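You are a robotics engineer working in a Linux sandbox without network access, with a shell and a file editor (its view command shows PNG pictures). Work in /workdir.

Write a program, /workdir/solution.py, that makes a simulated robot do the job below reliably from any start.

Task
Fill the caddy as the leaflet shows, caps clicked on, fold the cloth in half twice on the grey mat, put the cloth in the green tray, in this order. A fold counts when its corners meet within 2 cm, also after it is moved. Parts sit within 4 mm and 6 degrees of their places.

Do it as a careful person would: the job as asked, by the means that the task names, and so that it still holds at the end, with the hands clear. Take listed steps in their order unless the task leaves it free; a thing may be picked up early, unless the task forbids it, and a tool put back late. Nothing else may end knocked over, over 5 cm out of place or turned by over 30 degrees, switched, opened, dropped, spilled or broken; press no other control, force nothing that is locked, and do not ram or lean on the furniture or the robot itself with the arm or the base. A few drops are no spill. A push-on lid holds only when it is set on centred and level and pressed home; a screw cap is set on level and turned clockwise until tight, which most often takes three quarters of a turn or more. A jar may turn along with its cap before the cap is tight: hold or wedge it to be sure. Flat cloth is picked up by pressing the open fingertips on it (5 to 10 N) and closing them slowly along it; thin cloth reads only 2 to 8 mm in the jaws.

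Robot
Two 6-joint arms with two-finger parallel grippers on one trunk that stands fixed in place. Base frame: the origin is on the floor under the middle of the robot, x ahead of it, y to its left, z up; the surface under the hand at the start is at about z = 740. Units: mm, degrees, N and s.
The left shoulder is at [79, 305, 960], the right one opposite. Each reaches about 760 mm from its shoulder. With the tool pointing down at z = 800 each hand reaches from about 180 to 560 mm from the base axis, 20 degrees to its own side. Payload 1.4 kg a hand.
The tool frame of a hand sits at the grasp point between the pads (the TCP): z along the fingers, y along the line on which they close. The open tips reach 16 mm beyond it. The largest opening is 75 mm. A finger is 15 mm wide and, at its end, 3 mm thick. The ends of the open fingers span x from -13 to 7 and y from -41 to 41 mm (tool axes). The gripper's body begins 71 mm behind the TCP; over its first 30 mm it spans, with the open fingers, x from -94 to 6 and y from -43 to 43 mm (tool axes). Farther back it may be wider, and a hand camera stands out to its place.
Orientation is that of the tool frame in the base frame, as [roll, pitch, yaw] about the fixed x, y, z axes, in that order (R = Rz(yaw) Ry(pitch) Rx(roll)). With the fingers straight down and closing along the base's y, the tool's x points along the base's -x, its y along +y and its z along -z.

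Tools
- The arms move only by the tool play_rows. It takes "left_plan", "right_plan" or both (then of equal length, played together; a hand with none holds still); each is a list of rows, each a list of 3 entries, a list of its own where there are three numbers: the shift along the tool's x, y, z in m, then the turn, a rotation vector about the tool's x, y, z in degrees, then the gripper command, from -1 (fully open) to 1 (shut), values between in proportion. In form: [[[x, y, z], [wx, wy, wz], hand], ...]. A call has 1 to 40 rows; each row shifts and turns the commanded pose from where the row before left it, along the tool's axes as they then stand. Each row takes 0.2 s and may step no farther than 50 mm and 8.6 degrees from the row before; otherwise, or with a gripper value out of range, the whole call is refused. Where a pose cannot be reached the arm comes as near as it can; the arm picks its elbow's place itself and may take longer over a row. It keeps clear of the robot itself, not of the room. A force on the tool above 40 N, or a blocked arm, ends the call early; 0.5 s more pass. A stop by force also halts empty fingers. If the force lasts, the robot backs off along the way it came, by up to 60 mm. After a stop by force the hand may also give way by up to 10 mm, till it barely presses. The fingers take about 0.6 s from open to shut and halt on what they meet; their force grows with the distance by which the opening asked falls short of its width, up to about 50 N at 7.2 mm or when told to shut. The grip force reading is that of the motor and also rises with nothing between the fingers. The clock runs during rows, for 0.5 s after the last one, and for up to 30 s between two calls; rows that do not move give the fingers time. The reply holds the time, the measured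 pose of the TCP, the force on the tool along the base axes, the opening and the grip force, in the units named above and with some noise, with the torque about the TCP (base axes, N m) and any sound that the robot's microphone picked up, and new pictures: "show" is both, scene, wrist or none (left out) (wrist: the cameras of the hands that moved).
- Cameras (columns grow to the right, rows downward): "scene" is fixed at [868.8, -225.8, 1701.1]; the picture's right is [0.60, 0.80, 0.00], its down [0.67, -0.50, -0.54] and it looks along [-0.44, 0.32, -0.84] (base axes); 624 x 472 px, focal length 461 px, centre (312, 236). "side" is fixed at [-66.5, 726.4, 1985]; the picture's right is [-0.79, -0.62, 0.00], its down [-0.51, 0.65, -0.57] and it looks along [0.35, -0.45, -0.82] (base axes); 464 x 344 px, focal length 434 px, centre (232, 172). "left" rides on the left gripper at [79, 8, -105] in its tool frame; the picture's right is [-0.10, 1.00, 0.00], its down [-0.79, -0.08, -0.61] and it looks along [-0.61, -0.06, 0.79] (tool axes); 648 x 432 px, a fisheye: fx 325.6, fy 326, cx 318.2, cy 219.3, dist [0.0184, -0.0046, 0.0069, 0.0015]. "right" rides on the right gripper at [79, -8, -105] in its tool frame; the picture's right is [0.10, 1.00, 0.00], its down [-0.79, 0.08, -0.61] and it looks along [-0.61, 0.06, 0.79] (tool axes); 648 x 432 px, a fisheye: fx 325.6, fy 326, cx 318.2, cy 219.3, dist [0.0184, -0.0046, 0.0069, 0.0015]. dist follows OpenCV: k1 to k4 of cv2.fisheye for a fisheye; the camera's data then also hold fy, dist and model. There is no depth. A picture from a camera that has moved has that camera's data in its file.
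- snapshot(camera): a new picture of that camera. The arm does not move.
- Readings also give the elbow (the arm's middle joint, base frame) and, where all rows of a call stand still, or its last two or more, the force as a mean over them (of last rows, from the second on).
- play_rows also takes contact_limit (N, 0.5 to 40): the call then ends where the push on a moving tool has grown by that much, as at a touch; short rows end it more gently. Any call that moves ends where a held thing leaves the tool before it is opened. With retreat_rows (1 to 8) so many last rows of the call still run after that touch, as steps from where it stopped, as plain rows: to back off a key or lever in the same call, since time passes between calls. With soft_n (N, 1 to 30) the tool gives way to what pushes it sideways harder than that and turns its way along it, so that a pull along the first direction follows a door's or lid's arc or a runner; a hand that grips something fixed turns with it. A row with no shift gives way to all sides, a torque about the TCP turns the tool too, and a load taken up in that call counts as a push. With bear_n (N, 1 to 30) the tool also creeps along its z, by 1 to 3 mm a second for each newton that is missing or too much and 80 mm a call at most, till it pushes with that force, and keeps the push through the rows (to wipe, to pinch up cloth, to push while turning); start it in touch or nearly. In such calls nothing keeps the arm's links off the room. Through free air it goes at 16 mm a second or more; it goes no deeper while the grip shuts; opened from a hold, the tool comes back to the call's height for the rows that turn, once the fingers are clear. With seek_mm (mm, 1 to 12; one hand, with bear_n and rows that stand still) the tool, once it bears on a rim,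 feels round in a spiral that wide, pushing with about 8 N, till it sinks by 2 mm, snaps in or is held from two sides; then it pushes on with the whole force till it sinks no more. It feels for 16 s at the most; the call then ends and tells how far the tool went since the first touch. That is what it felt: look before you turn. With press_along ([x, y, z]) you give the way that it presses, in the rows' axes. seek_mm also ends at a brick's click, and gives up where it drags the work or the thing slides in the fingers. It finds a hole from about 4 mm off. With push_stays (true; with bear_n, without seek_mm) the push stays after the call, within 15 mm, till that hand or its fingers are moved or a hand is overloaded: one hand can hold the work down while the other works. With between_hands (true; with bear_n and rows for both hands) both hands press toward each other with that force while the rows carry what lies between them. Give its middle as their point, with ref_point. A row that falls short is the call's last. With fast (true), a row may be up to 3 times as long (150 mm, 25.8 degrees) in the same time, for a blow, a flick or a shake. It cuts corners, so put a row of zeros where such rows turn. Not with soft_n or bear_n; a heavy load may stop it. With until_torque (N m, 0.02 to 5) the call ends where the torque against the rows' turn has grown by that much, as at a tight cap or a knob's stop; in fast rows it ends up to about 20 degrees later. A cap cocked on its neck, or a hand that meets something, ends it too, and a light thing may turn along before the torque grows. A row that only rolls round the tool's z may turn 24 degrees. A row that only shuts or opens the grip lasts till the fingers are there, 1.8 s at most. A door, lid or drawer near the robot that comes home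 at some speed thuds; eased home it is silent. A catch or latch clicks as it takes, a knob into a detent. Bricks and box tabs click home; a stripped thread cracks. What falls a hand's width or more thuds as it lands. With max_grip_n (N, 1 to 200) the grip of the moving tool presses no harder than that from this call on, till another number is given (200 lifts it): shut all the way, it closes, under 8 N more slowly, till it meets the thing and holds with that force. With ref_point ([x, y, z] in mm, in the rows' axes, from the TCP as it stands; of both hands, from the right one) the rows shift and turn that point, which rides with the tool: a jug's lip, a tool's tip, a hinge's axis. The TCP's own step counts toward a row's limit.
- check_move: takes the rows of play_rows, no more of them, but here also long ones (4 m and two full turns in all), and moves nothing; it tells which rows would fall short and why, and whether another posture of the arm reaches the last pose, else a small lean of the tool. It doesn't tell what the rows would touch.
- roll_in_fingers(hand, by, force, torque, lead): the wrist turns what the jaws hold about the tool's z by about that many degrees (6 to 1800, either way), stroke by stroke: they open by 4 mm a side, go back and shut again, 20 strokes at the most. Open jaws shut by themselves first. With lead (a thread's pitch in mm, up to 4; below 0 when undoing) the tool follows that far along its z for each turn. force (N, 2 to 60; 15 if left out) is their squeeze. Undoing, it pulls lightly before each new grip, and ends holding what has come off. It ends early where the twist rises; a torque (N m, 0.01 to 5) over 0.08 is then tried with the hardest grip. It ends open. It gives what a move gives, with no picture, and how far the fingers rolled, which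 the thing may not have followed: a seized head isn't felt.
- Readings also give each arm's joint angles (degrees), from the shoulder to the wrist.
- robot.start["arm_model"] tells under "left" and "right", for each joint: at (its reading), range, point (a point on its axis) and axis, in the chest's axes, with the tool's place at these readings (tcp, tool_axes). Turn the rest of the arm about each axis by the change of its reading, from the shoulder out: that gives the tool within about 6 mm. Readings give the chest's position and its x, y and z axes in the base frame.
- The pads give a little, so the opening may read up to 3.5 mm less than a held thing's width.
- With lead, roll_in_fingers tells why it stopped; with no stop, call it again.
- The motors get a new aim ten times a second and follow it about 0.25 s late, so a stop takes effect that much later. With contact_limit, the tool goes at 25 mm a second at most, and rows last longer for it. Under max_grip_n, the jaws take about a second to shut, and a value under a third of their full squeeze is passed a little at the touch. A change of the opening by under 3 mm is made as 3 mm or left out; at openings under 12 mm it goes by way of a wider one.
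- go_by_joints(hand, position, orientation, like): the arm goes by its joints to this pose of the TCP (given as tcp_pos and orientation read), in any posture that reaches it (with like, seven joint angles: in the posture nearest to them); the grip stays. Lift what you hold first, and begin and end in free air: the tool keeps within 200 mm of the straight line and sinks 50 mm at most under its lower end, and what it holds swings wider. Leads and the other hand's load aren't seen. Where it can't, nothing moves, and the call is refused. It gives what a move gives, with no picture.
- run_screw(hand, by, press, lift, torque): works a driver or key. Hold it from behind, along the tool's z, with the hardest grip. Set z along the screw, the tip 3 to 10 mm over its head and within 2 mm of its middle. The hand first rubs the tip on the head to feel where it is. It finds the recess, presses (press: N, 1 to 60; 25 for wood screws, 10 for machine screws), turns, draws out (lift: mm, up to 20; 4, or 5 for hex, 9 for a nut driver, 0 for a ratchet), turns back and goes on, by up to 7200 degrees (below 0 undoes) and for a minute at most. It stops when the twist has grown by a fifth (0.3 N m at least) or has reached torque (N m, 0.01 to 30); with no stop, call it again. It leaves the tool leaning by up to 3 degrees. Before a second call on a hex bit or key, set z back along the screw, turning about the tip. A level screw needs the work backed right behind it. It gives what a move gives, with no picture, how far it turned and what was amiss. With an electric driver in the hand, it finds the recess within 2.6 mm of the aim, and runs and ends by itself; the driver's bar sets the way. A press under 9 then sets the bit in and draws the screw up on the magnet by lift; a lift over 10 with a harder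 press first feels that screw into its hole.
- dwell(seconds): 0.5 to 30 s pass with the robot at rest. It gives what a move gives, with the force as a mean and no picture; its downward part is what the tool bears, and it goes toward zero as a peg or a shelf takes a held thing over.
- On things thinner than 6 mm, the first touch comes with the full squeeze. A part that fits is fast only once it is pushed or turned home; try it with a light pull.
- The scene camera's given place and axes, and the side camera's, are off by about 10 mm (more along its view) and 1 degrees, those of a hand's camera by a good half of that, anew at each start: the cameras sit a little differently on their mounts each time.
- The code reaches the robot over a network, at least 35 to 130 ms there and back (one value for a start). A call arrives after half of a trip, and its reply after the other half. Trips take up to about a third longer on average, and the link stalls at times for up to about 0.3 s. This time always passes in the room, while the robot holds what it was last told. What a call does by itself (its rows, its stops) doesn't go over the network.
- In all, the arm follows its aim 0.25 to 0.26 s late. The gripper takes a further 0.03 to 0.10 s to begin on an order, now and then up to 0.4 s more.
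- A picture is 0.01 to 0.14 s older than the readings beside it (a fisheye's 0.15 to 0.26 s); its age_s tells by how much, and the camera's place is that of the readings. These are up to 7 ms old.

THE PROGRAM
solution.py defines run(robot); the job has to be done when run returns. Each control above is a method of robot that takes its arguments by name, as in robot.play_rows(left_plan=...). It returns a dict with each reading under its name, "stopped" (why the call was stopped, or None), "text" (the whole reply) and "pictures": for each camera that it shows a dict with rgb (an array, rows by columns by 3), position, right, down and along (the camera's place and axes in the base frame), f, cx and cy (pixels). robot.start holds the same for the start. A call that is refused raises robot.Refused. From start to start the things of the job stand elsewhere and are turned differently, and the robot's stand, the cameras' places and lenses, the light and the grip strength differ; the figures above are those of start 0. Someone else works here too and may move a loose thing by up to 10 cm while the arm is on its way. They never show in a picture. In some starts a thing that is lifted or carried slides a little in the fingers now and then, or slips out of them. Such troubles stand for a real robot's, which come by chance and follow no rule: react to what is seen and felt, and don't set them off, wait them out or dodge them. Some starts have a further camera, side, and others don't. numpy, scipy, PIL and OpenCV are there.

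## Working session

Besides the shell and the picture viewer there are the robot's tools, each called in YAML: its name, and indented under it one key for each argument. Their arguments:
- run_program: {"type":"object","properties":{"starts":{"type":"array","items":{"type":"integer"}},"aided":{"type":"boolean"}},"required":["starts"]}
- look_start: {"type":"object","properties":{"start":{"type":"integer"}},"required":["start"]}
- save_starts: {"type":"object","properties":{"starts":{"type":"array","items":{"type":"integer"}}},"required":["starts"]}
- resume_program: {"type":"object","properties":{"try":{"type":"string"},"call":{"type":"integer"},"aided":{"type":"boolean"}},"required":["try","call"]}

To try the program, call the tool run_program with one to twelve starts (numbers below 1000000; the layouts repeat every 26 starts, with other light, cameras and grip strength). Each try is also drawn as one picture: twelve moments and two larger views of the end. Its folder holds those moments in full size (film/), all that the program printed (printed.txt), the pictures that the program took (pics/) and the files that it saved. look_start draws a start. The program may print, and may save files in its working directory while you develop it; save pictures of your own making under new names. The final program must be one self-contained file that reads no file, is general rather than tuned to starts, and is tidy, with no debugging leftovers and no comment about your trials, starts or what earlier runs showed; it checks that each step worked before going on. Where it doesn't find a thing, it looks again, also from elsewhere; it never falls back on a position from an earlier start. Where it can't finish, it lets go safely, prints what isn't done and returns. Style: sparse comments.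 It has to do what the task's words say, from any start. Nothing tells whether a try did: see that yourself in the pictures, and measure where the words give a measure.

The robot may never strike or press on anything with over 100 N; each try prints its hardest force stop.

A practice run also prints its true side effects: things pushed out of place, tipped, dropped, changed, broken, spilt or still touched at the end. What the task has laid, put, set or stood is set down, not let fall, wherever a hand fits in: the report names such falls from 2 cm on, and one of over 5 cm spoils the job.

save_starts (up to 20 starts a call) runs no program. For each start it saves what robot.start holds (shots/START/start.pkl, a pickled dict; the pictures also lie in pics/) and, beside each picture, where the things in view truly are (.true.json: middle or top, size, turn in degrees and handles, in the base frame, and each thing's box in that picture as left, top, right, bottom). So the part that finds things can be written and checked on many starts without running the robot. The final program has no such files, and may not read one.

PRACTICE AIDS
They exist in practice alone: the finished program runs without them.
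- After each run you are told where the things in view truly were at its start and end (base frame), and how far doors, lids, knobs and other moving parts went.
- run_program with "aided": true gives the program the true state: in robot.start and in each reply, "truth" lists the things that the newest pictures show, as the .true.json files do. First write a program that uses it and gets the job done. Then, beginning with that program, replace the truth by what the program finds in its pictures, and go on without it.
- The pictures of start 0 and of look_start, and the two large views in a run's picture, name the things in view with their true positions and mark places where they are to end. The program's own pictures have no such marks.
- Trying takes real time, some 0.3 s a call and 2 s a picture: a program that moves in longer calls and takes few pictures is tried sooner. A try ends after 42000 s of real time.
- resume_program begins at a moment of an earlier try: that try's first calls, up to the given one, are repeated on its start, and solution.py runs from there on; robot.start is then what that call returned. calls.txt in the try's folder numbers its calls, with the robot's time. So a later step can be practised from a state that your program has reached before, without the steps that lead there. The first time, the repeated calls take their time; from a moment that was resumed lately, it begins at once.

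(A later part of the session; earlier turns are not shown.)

resume_program:
  try: "017_start3"
  call: 110
  aided: true

```text
start 3: the program ran to its end; ended at 388 s after 96 calls; force stops 0; side effects: none; picture: runs/051_start3/film.png
truly, at the start (base frame, mm): marker caddy middle [557.0, 248.0, 763.0], turned -171.0 degrees; black marker middle [373.0, 397.0, 755.0], turned -90.0 degrees; blue marker middle [373.0, 485.0, 755.0], turned -90.0 degrees; red marker middle [373.0, 355.0, 755.0], turned -90.0 degrees; green marker middle [373.0, 441.0, 755.0], turned -90.0 degrees; board eraser middle [669.0, 444.0, 755.0], turned 115.0 degrees; board spray bottle middle [512.0, 400.0, 798.0], turned -144.0 degrees; black marker cap middle [531.0, 483.0, 750.0], turned 92.0 degrees; blue marker cap middle [363.0, 272.0, 750.0], turned -70.0 degrees; red marker cap middle [464.0, 522.0, 750.0], turned -166.0 degrees; green marker cap middle [273.0, 469.0, 750.0], turned 80.0 degrees; cloth middle [473.0, -29.0, 744.0], its own corners [[293.0, 92.0, 743.0], [351.0, -208.0, 743.0], [652.0, -145.0, 743.0], [598.0, 139.0, 743.0]], 99% lying open; grey mat top [484.0, -5.0, 742.0], turned -90.0 degrees; tray top [680.0, -327.0, 744.0], turned -90.0 degrees
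truly, at the end (base frame, mm): marker caddy middle [557.0, 248.0, 763.0], turned -171.0 degrees; black marker middle [373.0, 397.0, 755.0], turned -90.0 degrees; blue marker middle [373.0, 485.0, 755.0], turned -90.0 degrees; red marker middle [373.0, 355.0, 755.0], turned -90.0 degrees; green marker middle [373.0, 441.0, 755.0], turned -90.0 degrees; board eraser middle [669.0, 444.0, 755.0], turned 115.0 degrees; board spray bottle middle [512.0, 400.0, 798.0], turned -144.0 degrees; black marker cap middle [531.0, 483.0, 750.0], turned 92.0 degrees; blue marker cap middle [363.0, 272.0, 750.0], turned -70.0 degrees; red marker cap middle [464.0, 522.0, 750.0], turned -166.0 degrees; green marker cap middle [273.0, 469.0, 750.0], turned 80.0 degrees; cloth middle [392.0, -1.0, 748.0], its own corners [[443.0, 144.0, 754.0], [466.0, -119.0, 765.0], [465.0, -127.0, 743.0], [476.0, 119.0, 743.0]], 46% lying open; grey mat top [484.0, -5.0, 742.0], turned -90.0 degrees; tray top [680.0, -327.0, 744.0], turned -90.0 degrees
```

```bash
cd /workdir && ./cm.sh 051 | grep -v "^up"
```

```text
VARIANT 1
{'dv': 0, 'end': 1, 'pitch': 20, 'mode': 'ramp'}
   ['-7/739.8 58/744.5', '45/742.5 48/742.7']  opening 2.5 2.5
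   held 2.5
{'dv': 0, 'end': -1, 'pitch': 20, 'mode': 'ramp', 'h': 30, 'n': 5, 'force': 6}
   ['-9/741.1 31/743.1', '22/742.6 25/742.7']  opening 2.8 2.2
   held 2.2
{'dv': -80, 'end': 1, 'pitch': 20, 'mode': 'one'}
   ['-9/740.2 56/745.1', '44/741.7 50/742.2']  opening 5.6 5.3
   held 5.3
{'dv': -80, 'end': -1, 'pitch': 38, 'mode': 'one', 'h': 30, 'force': 6}
   ['-9/741.5 31/743.1', '26/742.7 28/742.8']  opening 2.0 2.0
   held 2.0
{'dv': 70, 'end': 1, 'pitch': 20, 'mode': 'bear', 'force': 7}
   ['-11/744.6 54/748.2', '33/742.2 35/742.3']  opening 2.5 2.5
   held 2.5
{'dv': 70, 'end': -1, 'pitch': 38, 'mode': 'bear', 'h': 30, 'n': 5, 'force': 6}
   ['-9/743.0 31/744.6', '26/742.5 28/742.6']  opening 2.0 2.0
   held 2.0
end 415,153,12 438,-110,23 437,-118,1 448,128,1 top 30 0.46 d 43 23 264 246
```

View /workdir/tmp/a.png

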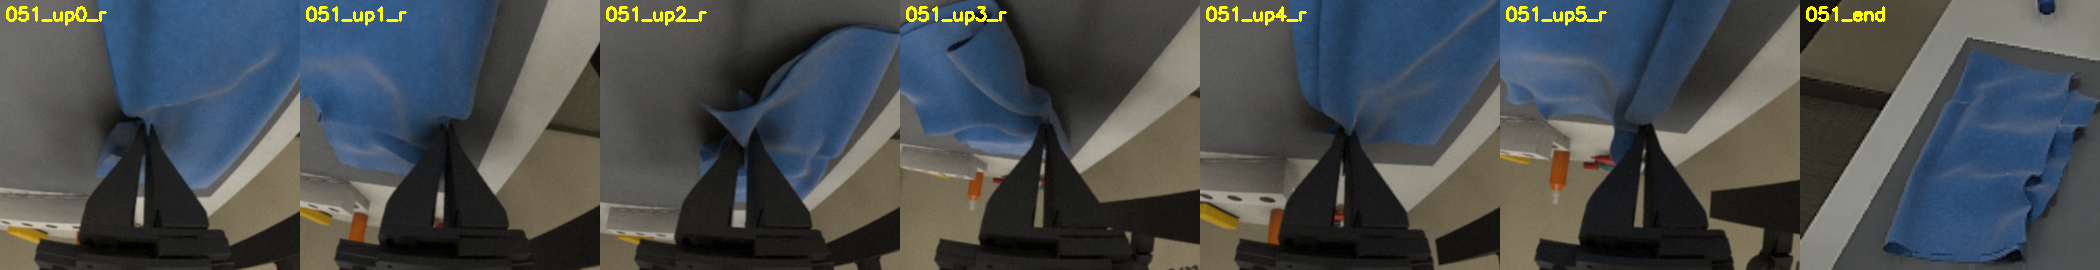

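```bash
cd /workdir && python3 - <<'E'
s=open('dev/cl13.py').read();open('dev/sc.py','w').write(s[:s.index('def run(')])
s=open('dev/cl12.py').read()
s=s.replace("b.scoop(b.right, far, -u, R[b.right], P['hf']); b.shot('far')","scoop2(b, b.right, far, -u, R[b.right], P['hf'], mode='one')")
s=s.replace("b.scoop(b.left, near, u, R[b.left], P['hn'], 12, 6, 1, 4, 2); b.shot('near')","scoop2(b, b.left, near, u, R[b.left], P['hn'], force=6, mode='one')")
s=s.replace("        b.right.solids = lambda: []\n","        b.right.solids = lambda: []\n")
open('dev/cl12.py','w').write(s)
E
echo "[dict(hf=45,hn=28,pitch=30)]" > tmp/variants; python3 build.py cl cm sc cl12
```

```text
(no output)
```

resume_program:
  try: "017_start3"
  call: 110
  aided: true

```text
start 3: the program ran to its end; ended at 248 s after 16 calls; force stops 0; side effects: wb cloth is still touched; picture: runs/052_start3/film.png
truly, at the start (base frame, mm): marker caddy middle [557.0, 248.0, 763.0], turned -171.0 degrees; black marker middle [373.0, 397.0, 755.0], turned -90.0 degrees; blue marker middle [373.0, 485.0, 755.0], turned -90.0 degrees; red marker middle [373.0, 355.0, 755.0], turned -90.0 degrees; green marker middle [373.0, 441.0, 755.0], turned -90.0 degrees; board eraser middle [669.0, 444.0, 755.0], turned 115.0 degrees; board spray bottle middle [512.0, 400.0, 798.0], turned -144.0 degrees; black marker cap middle [531.0, 483.0, 750.0], turned 92.0 degrees; blue marker cap middle [363.0, 272.0, 750.0], turned -70.0 degrees; red marker cap middle [464.0, 522.0, 750.0], turned -166.0 degrees; green marker cap middle [273.0, 469.0, 750.0], turned 80.0 degrees; cloth middle [473.0, -29.0, 744.0], its own corners [[293.0, 92.0, 743.0], [351.0, -208.0, 743.0], [652.0, -145.0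, 743.0], [598.0, 139.0, 743.0]], 99% lying open; grey mat top [484.0, -5.0, 742.0], turned -90.0 degrees; tray top [680.0, -327.0, 744.0], turned -90.0 degrees
truly, at the end (base frame, mm): marker caddy middle [557.0, 248.0, 763.0], turned -171.0 degrees; black marker middle [373.0, 397.0, 755.0], turned -90.0 degrees; blue marker middle [373.0, 485.0, 755.0], turned -90.0 degrees; red marker middle [373.0, 355.0, 755.0], turned -90.0 degrees; green marker middle [373.0, 441.0, 755.0], turned -90.0 degrees; board eraser middle [669.0, 444.0, 755.0], turned 115.0 degrees; board spray bottle middle [512.0, 400.0, 798.0], turned -144.0 degrees; black marker cap middle [531.0, 483.0, 750.0], turned 92.0 degrees; blue marker cap middle [363.0, 272.0, 750.0], turned -70.0 degrees; red marker cap middle [464.0, 522.0, 750.0], turned -166.0 degrees; green marker cap middle [273.0, 469.0, 750.0], turned 80.0 degrees; cloth middle [389.0, -10.0, 746.0], its own corners [[465.0, 120.0, 749.0], [471.0, -137.0, 748.0], [474.0, -135.0, 744.0], [468.0, 122.0, 743.0]], 46% lying open; grey mat top [484.0, -5.0, 742.0], turned -90.0 degrees; tray top [680.0, -327.0, 744.0], turned -90.0 degrees; green tray middle [680.0, -327.0, 755.0], turned -90.0 degrees; leaflet middle [841.0, 159.0, 873.0], turned -94.0 degrees
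) for arm, path in paths.items()})
    ~~~~~~~~~^^^^^^^^^^^^^^^^^^^^^^^^^^^^^^^^^^^^^^^^^^^^^^^^^^^^^^^^
  File "solution.py", line 991, in play
    raise (Slipped if 'held thing' in reply['text'] else Halted)(reply['stopped'] or 'a pose was out of reach')
<run_path>.Halted: a pose was out of reach
```

```bash
cd /workdir && sed -i 's/im\[130:260,170:314\]/im[80:290,130:364]/' cm.sh && ./cm.sh 052
```

```text
VARIANT 2
start 424,151,3 433,-147,5 439,-151,1 433,157,1 top 15 0.52 d 11 8 298 308
far [436.    2.6 742. ] near [285.5  -1.1 742. ]
   ['-7/739.7 48/743.5', '44/741.8 47/742.1']  opening 2.8 2.8Traceback (most recent call last):
  File "<stdin>", line 9, in <module>
  File "/workdir/mont.py", line 5, in mont
    h=max(i.shape[0] for i in ims); w=max(i.shape[1] for i in ims)
ValueError: max() iterable argument is empty
```

View /workdir/tmp/a.png

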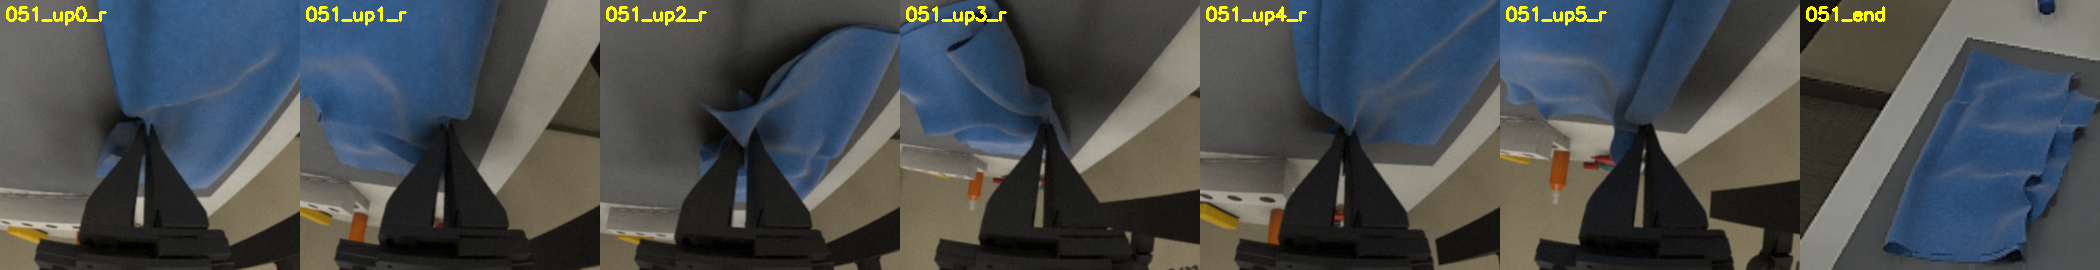

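```bash
cd /workdir && tail -2 runs/052_start3/text.txt | cut -c1-600; grep -ah "would\|keeps clear\|other arm\|fell short" runs/*/text.txt | grep -ao "[^']*\(would\|other arm\|fell short\)[^']*" | sed 's/[0-9.]\+/N/g' | sort | uniq -c | sort -rn | head -5 | cut -c1-300; python3 - <<'E'
from off import *
for run,calls in (('052_start3',None),('050_start3',(143,))):
    L=load(f'runs/{run}/log.pkl');b=bench('017_start3','fold1')
    for n,name,kw,r in L[-1:] if not calls else [l for l in L if l[0] in calls]:
        for a in b.arms: a.read(r);print(a.side,a.tool().p,a.q,a.opening)
        A,B=[a.balls(a.q,a.opening) for a in b.arms];d=norm(A[:,None,:3]-B[:,:3])-A[:,None,3]-B[:,3];i,j=np.unravel_index(d.argmin(),d.shape);print(d.min(),i-len(A),j-len(B))
E
```

```text
125 play_rows {'right_plan': 3} 243.1 None []
126 play_rows {'left_plan': 21} 247.5 None ['left hand out of reach, approached as far as the arm can: row 19 (row 19: the arm would meet the other arm; short by 23.0 mm and 4.0 degrees)']
     22 : N} None None ["left hand would fall short: row N, N, N, N, N (row N: the arm would meet the robot
     21 : N} None None ["left hand would fall short: row N, N, N, N (row N: the arm would meet the robot
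     17 : N} None None ["left hand would fall short: row N, N (row N: the arm would meet the robot
     16 : N} None None ["left hand would fall short: row N, N, N, N, N, N (row N: the arm would meet the robot
     15 : N} None None ["left hand would fall short: row N, N, N (row N: the arm would meet the robot
left [314.74  30.15 840.8 ] [-40.53  22.01 112.98  22.07 -17.03  35.22] 29.7
right [394.57  -1.12 761.99] [ 34.3   48.95  85.85  31.85  26.63 -53.41] 2.8
11.610134042122493 -28 -22
left [294.14   4.82 759.16] [-42.44  33.   123.06  -3.62 -24.94  39.6 ] 0.0
right [406.54   2.88 762.94] [ 30.75  48.71  89.06  24.52  35.9  -54.97] 0.0
34.257634192838 -22 -19
```

```bash
cd /workdir && python3 - <<'E'
from ed import *
block('src/c_arm.py',"    def solids(self):","    def levers(",'''    def solids(self):
        """The arm as an obstacle for the other one."""
        balls, half = self.balls(self.q, self.opening)[-8:], self.opening / 2
        balls = np.r_[balls, [[*(balls[1, :3] + SHOULDER[self.side]) / 2, 70]]]
        hand = [box(-97, 9, -47, 47, -103, -69), box(0, 97, -26, 26, -123, -87)]
        hand += [box(x, 7, -half - thick, half + thick, z - 18, z) for x, thick, z in ((-24, 5, 16), (-43, 12, -2), (-62, 19, -20), (-88, 27, -38), (-88, 27, -52))]
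        return [Solid(Pose(centre), [0, 0, 0], pad=r) for *centre, r in balls] + [solid.at(self.tool()) for solid in hand]

''')
B='src/b_shapes.py'
sub(B,'"""A box, or a cylinder about z, given by its half sizes."""','"""A box, or a cylinder about z, given by its half sizes; a pad rounds it off all round."""')
sub(B,"round_=False):\n        self.pose, self.half, self.round = pose, np.array(half, float), round_","round_=False, pad=0.):\n        self.pose, self.half, self.round, self.pad = pose, np.array(half, float), round_, pad")
sub(B,"Solid(pose * self.pose, self.half, self.round)","Solid(pose * self.pose, self.half, self.round, self.pad)")
sub(B,"@ solid.half + cap,","@ solid.half + solid.pad + cap,")
sub(B,"solid.distance(points[near, :3]) - radius[near])","solid.distance(points[near, :3]) - solid.pad - radius[near])")
sub('dev/rec.py',"def _png(b)","Solid.pad = 0.\ndef _png(b)")
E
python3 build.py; python3 - <<'E'
from off import *
exec(open('dev/cl.py').read())
b=bench('017_start3','fold1');u,v=heading(0),heading(90)
for d in (75,90):
  for lean in (3,8):
    row=[]
    for pr,pl in ((20,20),(30,30),(20,42),(42,20),(38,38),(44,44)):
        a=b.right;a.q=a.joints(touching(np.array([392,0,743.]),tipped(aim(90,pr),-u,lean)));a.opening=3
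        l=b.left;q=l.joints(touching(np.array([392-d-15,0,743.]),tipped(aim(-90,pl),u,lean)));q2=l.joints(touching(np.array([392-d,0,743.]),tipped(aim(-90,pl),u,lean)))
        row.append('%.0f/%.0f'%(gap(a.solids(),l.balls(q,38),60.),gap(a.solids(),l.balls(q2,3),60.)))
    print(d,lean,row)
E
```

```text
75 3 ['4/-11', '7/-8', '7/-7', '7/-7', '9/-6', '10/-5']
75 8 ['23/9', '25/12', '25/11', '23/12', '26/15', '31/18']
90 3 ['20/4', '22/7', '22/7', '22/8', '23/9', '25/10']
90 8 ['38/24', '40/27', '40/26', '38/27', '41/30', '45/33']
```

```bash
cd /workdir && python3 - <<'E'
from ed import *
f='dev/cl12.py'
sub(f,"        b.right.solids = lambda: []\n","        b.carry({b.right: touching(b.tip(b.right) + 4 * UP, tipped(R[b.right], -u, 13))})\n")
sub(f,"force=6, mode='one'); del b.right.solids","force=6, lean=8, mode='one')")
sub(f,"T = {a: a.tool() for a in b.arms};","T = {a: a.tool().shifted((MAT + 1 - b.tip(a)[2]) * UP) for a in b.arms};")
E
echo "[dict(hf=45,hn=28,pitch=25)]" > tmp/variants; python3 build.py cl cm sc cl12
```

```text
(no output)
```

resume_program:
  try: "017_start3"
  call: 110
  aided: true

```text
start 3: the program ran to its end; ended at 262 s after 28 calls; force stops 0; side effects: wb cloth is still touched; picture: runs/053_start3/film.png
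truly, at the start (base frame, mm): marker caddy middle [557.0, 248.0, 763.0], turned -171.0 degrees; black marker middle [373.0, 397.0, 755.0], turned -90.0 degrees; blue marker middle [373.0, 485.0, 755.0], turned -90.0 degrees; red marker middle [373.0, 355.0, 755.0], turned -90.0 degrees; green marker middle [373.0, 441.0, 755.0], turned -90.0 degrees; board eraser middle [669.0, 444.0, 755.0], turned 115.0 degrees; board spray bottle middle [512.0, 400.0, 798.0], turned -144.0 degrees; black marker cap middle [531.0, 483.0, 750.0], turned 92.0 degrees; blue marker cap middle [363.0, 272.0, 750.0], turned -70.0 degrees; red marker cap middle [464.0, 522.0, 750.0], turned -166.0 degrees; green marker cap middle [273.0, 469.0, 750.0], turned 80.0 degrees; cloth middle [473.0, -29.0, 744.0], its own corners [[293.0, 92.0, 743.0], [351.0, -208.0, 743.0], [652.0, -145.0, 743.0], [598.0, 139.0, 743.0]], 99% lying open; grey mat top [484.0, -5.0, 742.0], turned -90.0 degrees; tray top [680.0, -327.0, 744.0], turned -90.0 degrees
truly, at the end (base frame, mm): marker caddy middle [557.0, 248.0, 763.0], turned -171.0 degrees; black marker middle [373.0, 397.0, 755.0], turned -90.0 degrees; blue marker middle [373.0, 485.0, 755.0], turned -90.0 degrees; red marker middle [373.0, 355.0, 755.0], turned -90.0 degrees; green marker middle [373.0, 441.0, 755.0], turned -90.0 degrees; board eraser middle [669.0, 444.0, 755.0], turned 115.0 degrees; board spray bottle middle [512.0, 400.0, 798.0], turned -144.0 degrees; black marker cap middle [531.0, 483.0, 750.0], turned 92.0 degrees; blue marker cap middle [363.0, 272.0, 750.0], turned -70.0 degrees; red marker cap middle [464.0, 522.0, 750.0], turned -166.0 degrees; green marker cap middle [273.0, 469.0, 750.0], turned 80.0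 degrees; cloth middle [371.0, 47.0, 844.0], its own corners [[407.0, 136.0, 790.0], [402.0, 0.0, 767.0], [416.0, 14.0, 745.0], [403.0, 76.0, 747.0]], 17% lying open; grey mat top [484.0, -5.0, 742.0], turned -90.0 degrees; tray top [680.0, -327.0, 744.0], turned -90.0 degrees; leaflet middle [841.0, 159.0, 873.0], turned -94.0 degrees
  r = _umath_linalg.det(a, signature=signature)
~~^^^^^^^^^^^^^^^^^^^^^^^^
    raise LinAlgError("SVD did not converge")
numpy.linalg.LinAlgError: SVD did not converge
```

```bash
cd /workdir && ./cm.sh 053
```

```text
VARIANT 3
start 424,151,3 433,-147,5 439,-151,1 433,157,1 top 15 0.52 d 11 8 298 308
far [436.5   2.6 742. ] near [285.5  -1.1 742. ]
   ['-9/740.1 47/743.8', '40/741.6 43/741.9']  opening 2.8 2.5
   ['-9/741.4 29/746.2', '34/745.3 36/745.7']  opening 2.0 2.0
gap 29.29342235335688
k0 418,127,2 443,-114,12 449,-114,5 425,126,1 top 76 0.37 d 7 9 242 241
2.0 2.5
SLACK [(45.85582070956145), (-99.0)]
SLACK [(42.90596843833872), (-99.0)]
```

View /workdir/tmp/a.png

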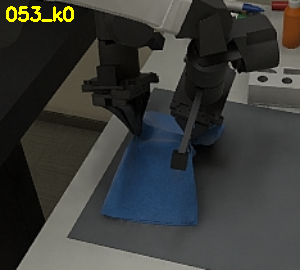

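```bash
cd /workdir && wc -l src/*.py dev/*.py
```

```text
   116 src/a_kin.py
   109 src/b_shapes.py
   130 src/c_arm.py
   178 src/d_view.py
   155 src/e_calib.py
   237 src/f_things.py
   140 src/g_motion.py
   105 src/h_survey.py
   192 src/i_plan.py
   291 src/j_hands.py
   150 src/k_caddy.py
    12 dev/cd1.py
    20 dev/cd2.py
    68 dev/cl.py
    25 dev/cl1.py
    16 dev/cl10.py
    10 dev/cl11.py
    23 dev/cl12.py
    36 dev/cl13.py
    26 dev/cl2.py
    36 dev/cl3.py
    30 dev/cl4.py
    23 dev/cl5.py
    16 dev/cl6.py
    39 dev/cl7.py
    20 dev/cl8.py
    15 dev/cl9.py
    72 dev/cm.py
    40 dev/ctl1.py
    25 dev/dbg.py
     9 dev/go.py
    23 dev/probe.py
    56 dev/rec.py
    21 dev/sc.py
     5 dev/surv.py
    44 dev/survey1.py
  2513 total
```

```bash
cd /workdir && cat dev/cl.py dev/cm.py dev/sc.py dev/cl12.py
```

```text
def fingertip(R):
    return np.array([.75 - 6.25 * np.clip(R[2, 0] / .1, -1, 1), 0, 16])
def touching(spot, R):
    return Pose(spot - R @ fingertip(R), R)
def tipped(R, way, lean):
    return turn(-lean * np.cross(UP, way)) @ R
def level(p, z=MAT): return np.r_[p[:2], z]
class Lab(Survey):
    def shot(self, tag, cams=('scene',)):
        for c in cams:
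            r = self.robot.snapshot(camera=c); cv2.imwrite('s_%03d_%s.png' % (self.robot.n, tag), r['pictures'][c]['rgb'][..., ::-1])
        self.tell(tag)
    def tell(self, tag):
        C = self.corners(); t = self.robot.truth['cloth']
        log(tag, ' '.join('%.0f,%.0f,%.0f' % (*c[:2], c[2] - MAT) for c in C), 'top %.0f' % (t.get('top_z') - MAT), t.get('lies_open'), 'd', ' '.join('%.0f' % norm(C[i] - C[j]) for i, j in ((0, 3), (1, 2), (0, 1), (3, 2))))
    def setup(self):
        if not self.things: self.furnish()
        self.robot.snapshot(camera='scene'); T = self.robot.truth; m = T['grey mat']['top']
        self.W = self.mat * flat(m[0], m[1], MAT).inv()
    def corners(self):
        return self.W.carry(np.array(self.robot.truth['cloth']['own_corners']))
    def peek(self, tag, arms=None):
        arms = arms or self.arms
        r = self.play({a: [a.order] for a in arms}, show='wrist')
        for a in arms: cv2.imwrite('v_%03d_%s_%s.png' % (self.robot.n, tag, a.side[0]), r['pictures'][a.side]['rgb'][..., ::-1])
        self.tell(tag); return [View(a, r['pictures'][a.side]['rgb']) for a in arms]
    def ground(self, p):
        return MAT if np.abs(self.mat.inv().carry(p[None])[0, :2]).max() < MAT_HALF + 2 else TABLE
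    def scoop(self, arm, edge, way, R, h=20, out=12, force=10, rows=10, bias=1., anchor=1.):
        w = h + out; mid = edge + way * (h - out) / 2
        zi, zo = self.ground(edge + way * h) + bias, self.ground(edge - way * out)
        R = tipped(R, way, np.degrees((zi - zo) / w)); tip = fingertip(R); spot = level(mid, (zi + zo) / 2)
        self.travel(arm, arm.joints(touching(spot + 30 * UP, R))); self.grip([arm], w)
        self.glide(arm, touching(spot + 7 * UP, R)); self.settle(arm, spot + 5 * UP, tip, 1.2)
        self.nudge(arm, -6 * UP, tip, free=False)
        self.play({arm: np.linspace(arm.order, self.bearing_on(arm, -force * UP, tip), 4)[1:]}); p0 = (arm.tool() * Pose(tip)).p
        for k in range(5):
            try:
                dq = np.r_[np.linalg.solve(arm.levers(tip)[:, :3], way * anchor * arm.opening / 2), 0, 0, 0]; n = max(int(rows * arm.opening / w), 1); t = np.r_[np.arange(1, n + 1) / n, 1, 1]
                o = arm.order if k == 0 else self.bearing_on(arm, -force * UP, tip); g0 = jaw(arm.opening)
                self.play({arm: o + np.outer(t, dq)}, g0 + t * (1 - g0)); break
            except Halted as e: log('halt', arm.opening)
        self.play({arm: np.linspace(arm.order, arm.q, 4)[1:]}); arm.lead[:] = 0
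        log(arm.side, 'pinch z %.1f' % p0[2], 'slid %.1f' % (((arm.tool() * Pose(tip)).p - p0) @ way), 'opening', arm.opening)
        return arm.opening > 1.
    def carry(self, goals, step=15):
        n = int(max(max(norm(g.p - a.tool().p) / step, norm(turn_of(a.tool().R.T @ g.R)) / 4) for a, g in goals.items())) + 1
        paths = {a: a.joints(a.tool().toward(g, np.arange(1, n + 1) / n)) for a, g in goals.items()}
        if min(slack(p).min() for p in paths.values()) < 0: log('SLACK', [slack(p).min() for p in paths.values()])
        try: self.follow(paths)
        except Halted as e: log('halt', e); self.follow({a: p[-1:] for a, p in paths.items()})
    def reach(self, arm, spot, R, way, leans=range(0, 70, 3), room=3):
        for lean in leans:
            T = touching(spot, tipped(R, way, lean))
            if slack(arm.joints(T)) > room: return T
        raise Stuck('no reach')
    def rel(self, tag, way, idx):
        C = self.corners()
        for a, i in idx.items():
            d = C[i] - (a.tool() * Pose(fingertip(a.tool().R))).p; log('  ', tag, a.side, 'corner-tip', np.array([d @ way, d @ np.cross(UP, way), d[2]]), a.opening)
    def follow(self, paths, free=True):
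        for k in range(4):
            try: return super().follow(paths, free)
            except Halted as e:
                if 'held thing' not in str(e): raise
                log('lost'); paths = {a: p[norm(p - a.q).argmin():] for a, p in paths.items()}; n = min(map(len, paths.values())); paths = {a: p[-n:] for a, p in paths.items()}
def variant(V):
    f = '/workdir/tmp/variant'; k = int(open(f).read()); open(f, 'w').write(str(k + 1)); log('VARIANT', k); return V[k % len(V)]
class Lab2(Lab):
    def fingers(self, arm, way):
        T = arm.tool(); f = T.carry(fingertip(T.R) + np.array([[0, 1, 0], [0, -1, 0]]) * arm.opening / 2); return f[np.argsort(f @ way)]
    def scoop(self, arm, edge, way, R, h=55, out=12, force=8, side=3., lean=4., stages=3, rows=3):
        w = h + out; R = tipped(R, way, lean); tip = fingertip(R); spot = level(edge + way * (h - out) / 2, self.ground(edge - way * out) + w / 2 * np.radians(lean))
        self.travel(arm, arm.joints(touching(spot + 45 * UP, R))); self.grip([arm], w)
        self.glide(arm, touching(spot + 11 * UP, R)); self.settle(arm, spot + 9 * UP, tip, 1.2)
        self.nudge(arm, -9 * UP, tip, free=False)
        self.play({arm: np.linspace(arm.order, self.bearing_on(arm, -force * UP, tip), 4)[1:]})
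        tr = []
        for s in range(stages + 1):
            f = self.fingers(arm, way); tr.append('%.0f/%.1f %.0f/%.1f' % ((f[0] - edge) @ way, f[0, 2], (f[1] - edge) @ way, f[1, 2]))
            if s == stages: break
            target = w * (1 - (s + 1) / stages); d = max(arm.opening - target, 0)
            dq = np.r_[np.linalg.solve(arm.levers(tip)[:, :3], way * d / 4), 0, 0, 0]
            try: self.play({arm: [self.bearing_on(arm, -force * UP + side * way, tip) + dq]})
            except Halted as e: log('   halt A', str(e)[:40], arm.opening)
            try: self.play({arm: [arm.order] * rows}, np.linspace(arm.grip, jaw(target), rows + 1)[1:])
            except Halted as e: log('   halt B', str(e)[:40], arm.opening)
        self.play({arm: np.linspace(arm.order, arm.q, 4)[1:]}); arm.lead[:] = 0
        log('  ', arm.side, tr, 'opening', arm.opening)
        return arm.opening > 1.
    def release(self, arms, way, width=40, comb=45, rise=15):
        T = {a: a.tool() for a in arms}
        t = np.arange(1, 6) / 5
        self.play({a: a.orders(a.joints(T[a].toward(T[a].shifted(way * width / 2), t))) for a in arms}, 1 + t * (jaw(width) - 1))
        self.peek('open', arms)
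        self.carry({a: T[a].shifted(way * (width / 2 + comb) + rise * UP) for a in arms}, 10); self.peek('comb', arms)
        self.carry({a: a.tool().shifted(45 * UP) for a in arms})
    def reach(self, arm, spot, R, way, room=4):
        lean, pitch = np.mgrid[-30:66:3, -30:60:3].reshape(2, -1)
        Rs = turn(-lean[:, None] * np.cross(UP, way)) @ turn(pitch[:, None] * way) @ R
        tips = np.stack([.75 - 6.25 * np.clip(Rs[:, 2, 0] / .1, -1, 1), 0 * lean, 16 + 0 * lean], -1)
        T = Pose(spot - (Rs @ tips[..., None])[..., 0], Rs); q = arm.joints(T); ok = np.nonzero(slack(q) > room)[0]
        low = carry_balls(T[ok], hand_balls(arm.side, 40)); ok = ok[(low[..., 2] - low[..., 3]).min(-1) > min(spot[2] - 14, MAT + 12)]
        if not len(ok): raise Stuck('no reach')
        k = ok[np.argmin((lean ** 2 + .3 * pitch ** 2)[ok])]; self.tilt = lean[k], pitch[k]
        return T[k]
    def tip(self, a): T = a.tool(); return (T * Pose(fingertip(T.R))).p
    def release(self, arms, way, R, width=40, comb=45, rise=15, lead=1.):
        p = {a: self.tip(a) for a in arms}; t = np.arange(1, 6) / 5
        self.play({a: a.orders(a.joints(a.tool().toward(self.reach(a, p[a] + way * width / 2 * lead, R[a], way), t))) for a in arms}, 1 + t * (jaw(width) - 1))
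        self.peek('open', arms)
        self.carry({a: self.reach(a, p[a] + way * (width / 2 * lead + comb) + rise * UP, R[a], way) for a in arms}, 10); self.tell('comb'); log('tilt', self.tilt)
        self.carry({a: self.reach(a, self.tip(a) + 45 * UP, R[a], way) for a in arms})
    def touch(self, arm, spot, R, force, width=0):
        tip = fingertip(R)
        self.travel(arm, arm.joints(touching(spot + 40 * UP, R))); self.grip([arm], width)
        self.glide(arm, touching(spot + 12 * UP, R)); self.settle(arm, spot + 10 * UP, tip, 1.2)
        self.nudge(arm, -10 * UP, tip, free=False)
        self.play({arm: np.linspace(arm.order, self.bearing_on(arm, -force * UP, tip), 4)[1:]}); return tip
    def spread(self, arm, spot, way, R, force=5, side=2., width=72, stages=3):
        tip = self.touch(arm, spot, R, force, 6); tr = []
        for s in range(stages + 1):
            f = self.fingers(arm, way); tr.append('%.0f/%.1f %.0f/%.1f' % ((f[0] - spot) @ way, f[0, 2], (f[1] - spot) @ way, f[1, 2]))
            if s == stages: break
            target = width * (s + 1) / stages; t = np.arange(5) / 4
            dq = np.r_[np.linalg.solve(arm.levers(tip)[:, :3], way * (target - arm.opening) / 2), 0, 0, 0]
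            self.play({arm: self.bearing_on(arm, -force * UP + side * way, tip) + np.outer(t, dq)}, arm.grip + t * (jaw(target) - arm.grip))
        self.play({arm: np.linspace(arm.order, arm.q, 4)[1:]}); arm.lead[:] = 0; log('  spread', tr)
        self.carry({arm: self.reach(arm, self.tip(arm) + 45 * UP, R, way)})
    def gaze(self, arm, spot, az, down, dist, tag):
        ray = np.cos(np.radians(down)) * heading(az) - np.sin(np.radians(down)) * UP; best = None
        for roll in range(-180, 180, 15):
            x = unit(np.cross(ray, UP)); cam = Pose(spot - dist * ray, np.c_[x, np.cross(ray, x), ray] @ rot(2, roll) @ rot(0, -14))
            q = arm.joints(cam * arm.mount.inv())
            if slack(q) > 4:
                g = gap(self.obstacles(arm) + self.other(arm).solids(), arm.balls(q, 75), 60)
                if g > 25 and (best is None or abs(roll) < best[0]): best = abs(roll), q
        if best is None: log('no gaze', tag); return
        self.travel(arm, best[1]); self.grip([arm], 75); v = self.look(arm); cv2.imwrite('g_%03d_%s.png' % (self.robot.n, tag), v.rgb[..., ::-1])
        self.gazes = getattr(self, 'gazes', []) + [(tag, v, self.corners())]; return v
def scoop2(b, arm, edge, way, R, h=55, out=10, force=8, side=2., lean=3., mode='ramp', n=8, gain=1.):
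    w = h + out; R = tipped(R, way, lean); tip = fingertip(R); spot = level(edge + way * (h - out) / 2, MAT + w / 2 * np.radians(lean))
    b.travel(arm, arm.joints(touching(spot + 45 * UP, R))); b.grip([arm], w, max_grip_n=200)
    b.glide(arm, touching(spot + 13 * UP, R)); b.settle(arm, spot + 11 * UP, tip, 1.2)
    b.nudge(arm, -11 * UP, tip, free=False); tr = []; halt = ''
    def rec():
        f = b.fingers(arm, way); tr.append('%.0f/%.1f %.0f/%.1f' % ((f[0] - edge) @ way, f[0, 2], (f[1] - edge) @ way, f[1, 2]))
    if mode != 'bear': b.play({arm: np.linspace(arm.order, b.bearing_on(arm, -force * UP + side * way, tip), 4)[1:]})
    rec(); dq = np.r_[np.linalg.solve(arm.levers(tip)[:, :3], way * w / 2 * gain), 0, 0, 0]; t = np.arange(1, n + 1) / n; g = arm.grip + t * (1 - arm.grip)
    try:
        if mode == 'ramp':
            tl = np.r_[np.arange(1, n + 1) / n, 1]; b.play({arm: arm.order + np.outer(tl, dq)}, np.r_[arm.grip, g])
        if mode == 'one': b.play({arm: [arm.order + dq]}, [1.])
        if mode == 'bear':
            b.play({arm: arm.order + np.outer(np.r_[0, 0, 0, 0, t, 1], dq)}, np.r_[[arm.grip] * 5, g], bear_n=force, press_along=(-arm.tool().R[2]).round(4).tolist())
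    except Stuck as e: halt = str(e)[:60]
    rec(); o = arm.opening
    if mode == 'bear':
        p, Rm = pose_of(b.robot.last, arm.side); r = b.robot.go_by_joints(hand=arm.side, position=(p + 12 * UP).tolist(), orientation=b.robot.last[arm.side + '_orientation']); arm.read(r); arm.order = inverse(arm.side, p + 12 * UP, Rm)
    else: b.play({arm: np.linspace(arm.order, arm.q, 4)[1:]})
    arm.lead[:] = 0; log('  ', tr, halt, 'opening', o, arm.opening); return arm.opening > 1
def run(robot):
    robot = Rec(robot); b = restore(Lab2, robot); b.snaps = 0
    try:
        P = {**dict(hf=50, hn=22, pitch=38, bias=0, end=-80, top=180, low=14), **variant(eval(open('/workdir/tmp/variants').read()))}
        b.setup(); C = b.corners(); b.tell('start')
        V = b.tour(b.left, C.mean(0) - [70, 0, 0], 2, 60); b.park(b.left); x, y, _ = b.mat.p
        O = cloth_outline(V, Map(x - 260, x + 260, y - 260, y + 260, 2), MAT + 6)
        v = unit(level(C[3] + C[0] - C[1] - C[2], 0)); u = np.cross(v, UP); M2 = level(C.mean(0)) + P['bias'] * v
        d = np.c_[O, 0 * O[:, 0] + MAT] - M2; mid = np.abs(d @ v) < 20; far, near = M2 + u * (d[mid] @ u).max(), M2 + u * (d[mid] @ u).min(); log('far', far, 'near', near)
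        R = {b.right: aim(bearing(v), P['pitch']), b.left: aim(bearing(-v), P['pitch'])}
        scoop2(b, b.right, far, -u, R[b.right], P['hf'], mode='one')
        b.carry({b.right: touching(b.tip(b.right) + 4 * UP, tipped(R[b.right], -u, 13))})
        scoop2(b, b.left, near, u, R[b.left], P['hn'], force=6, lean=8, mode='one')
        log('gap', gap([rod(-max(r, 1), max(r, 1), max(r, 1)).at(Pose(c)) for *c, r in b.left.balls(b.left.q, 5)], b.right.balls(b.right.q, 5)))
        T = {a: a.tool().shifted((MAT + 1 - b.tip(a)[2]) * UP) for a in b.arms}; e = P['end']
        for k, (dv, up) in enumerate(((0, 60), (e + 150, P['top'] - 10), (e + 185, P['top']), (e + 140, 135), (e + 50, 48), (e + 22, P['low'] + 8), (e, P['low']))):
            b.carry({a: T[a].shifted(dv * v + up * UP) for a in b.arms})
            if k in (0, 2, 4, 6): b.shot('k%d' % k); log(b.left.opening, b.right.opening)
        b.grip(b.arms, 30); b.tell('open'); b.carry({a: a.tool().shifted(50 * UP - 30 * a.tool().R[:, 2]) for a in b.arms})
        b.park(b.left); b.park(b.right); b.shot('end'); checkpoint(b, 'fold2')
        K = level(b.corners().mean(0))
        for az, down in ((-90, 50), (-45, 80)): b.gaze(b.left, K - 25 * u - 25 * v, az, down, 190, 'e%d' % az)
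    except Exception: print(traceback.format_exc()[-300:])
```

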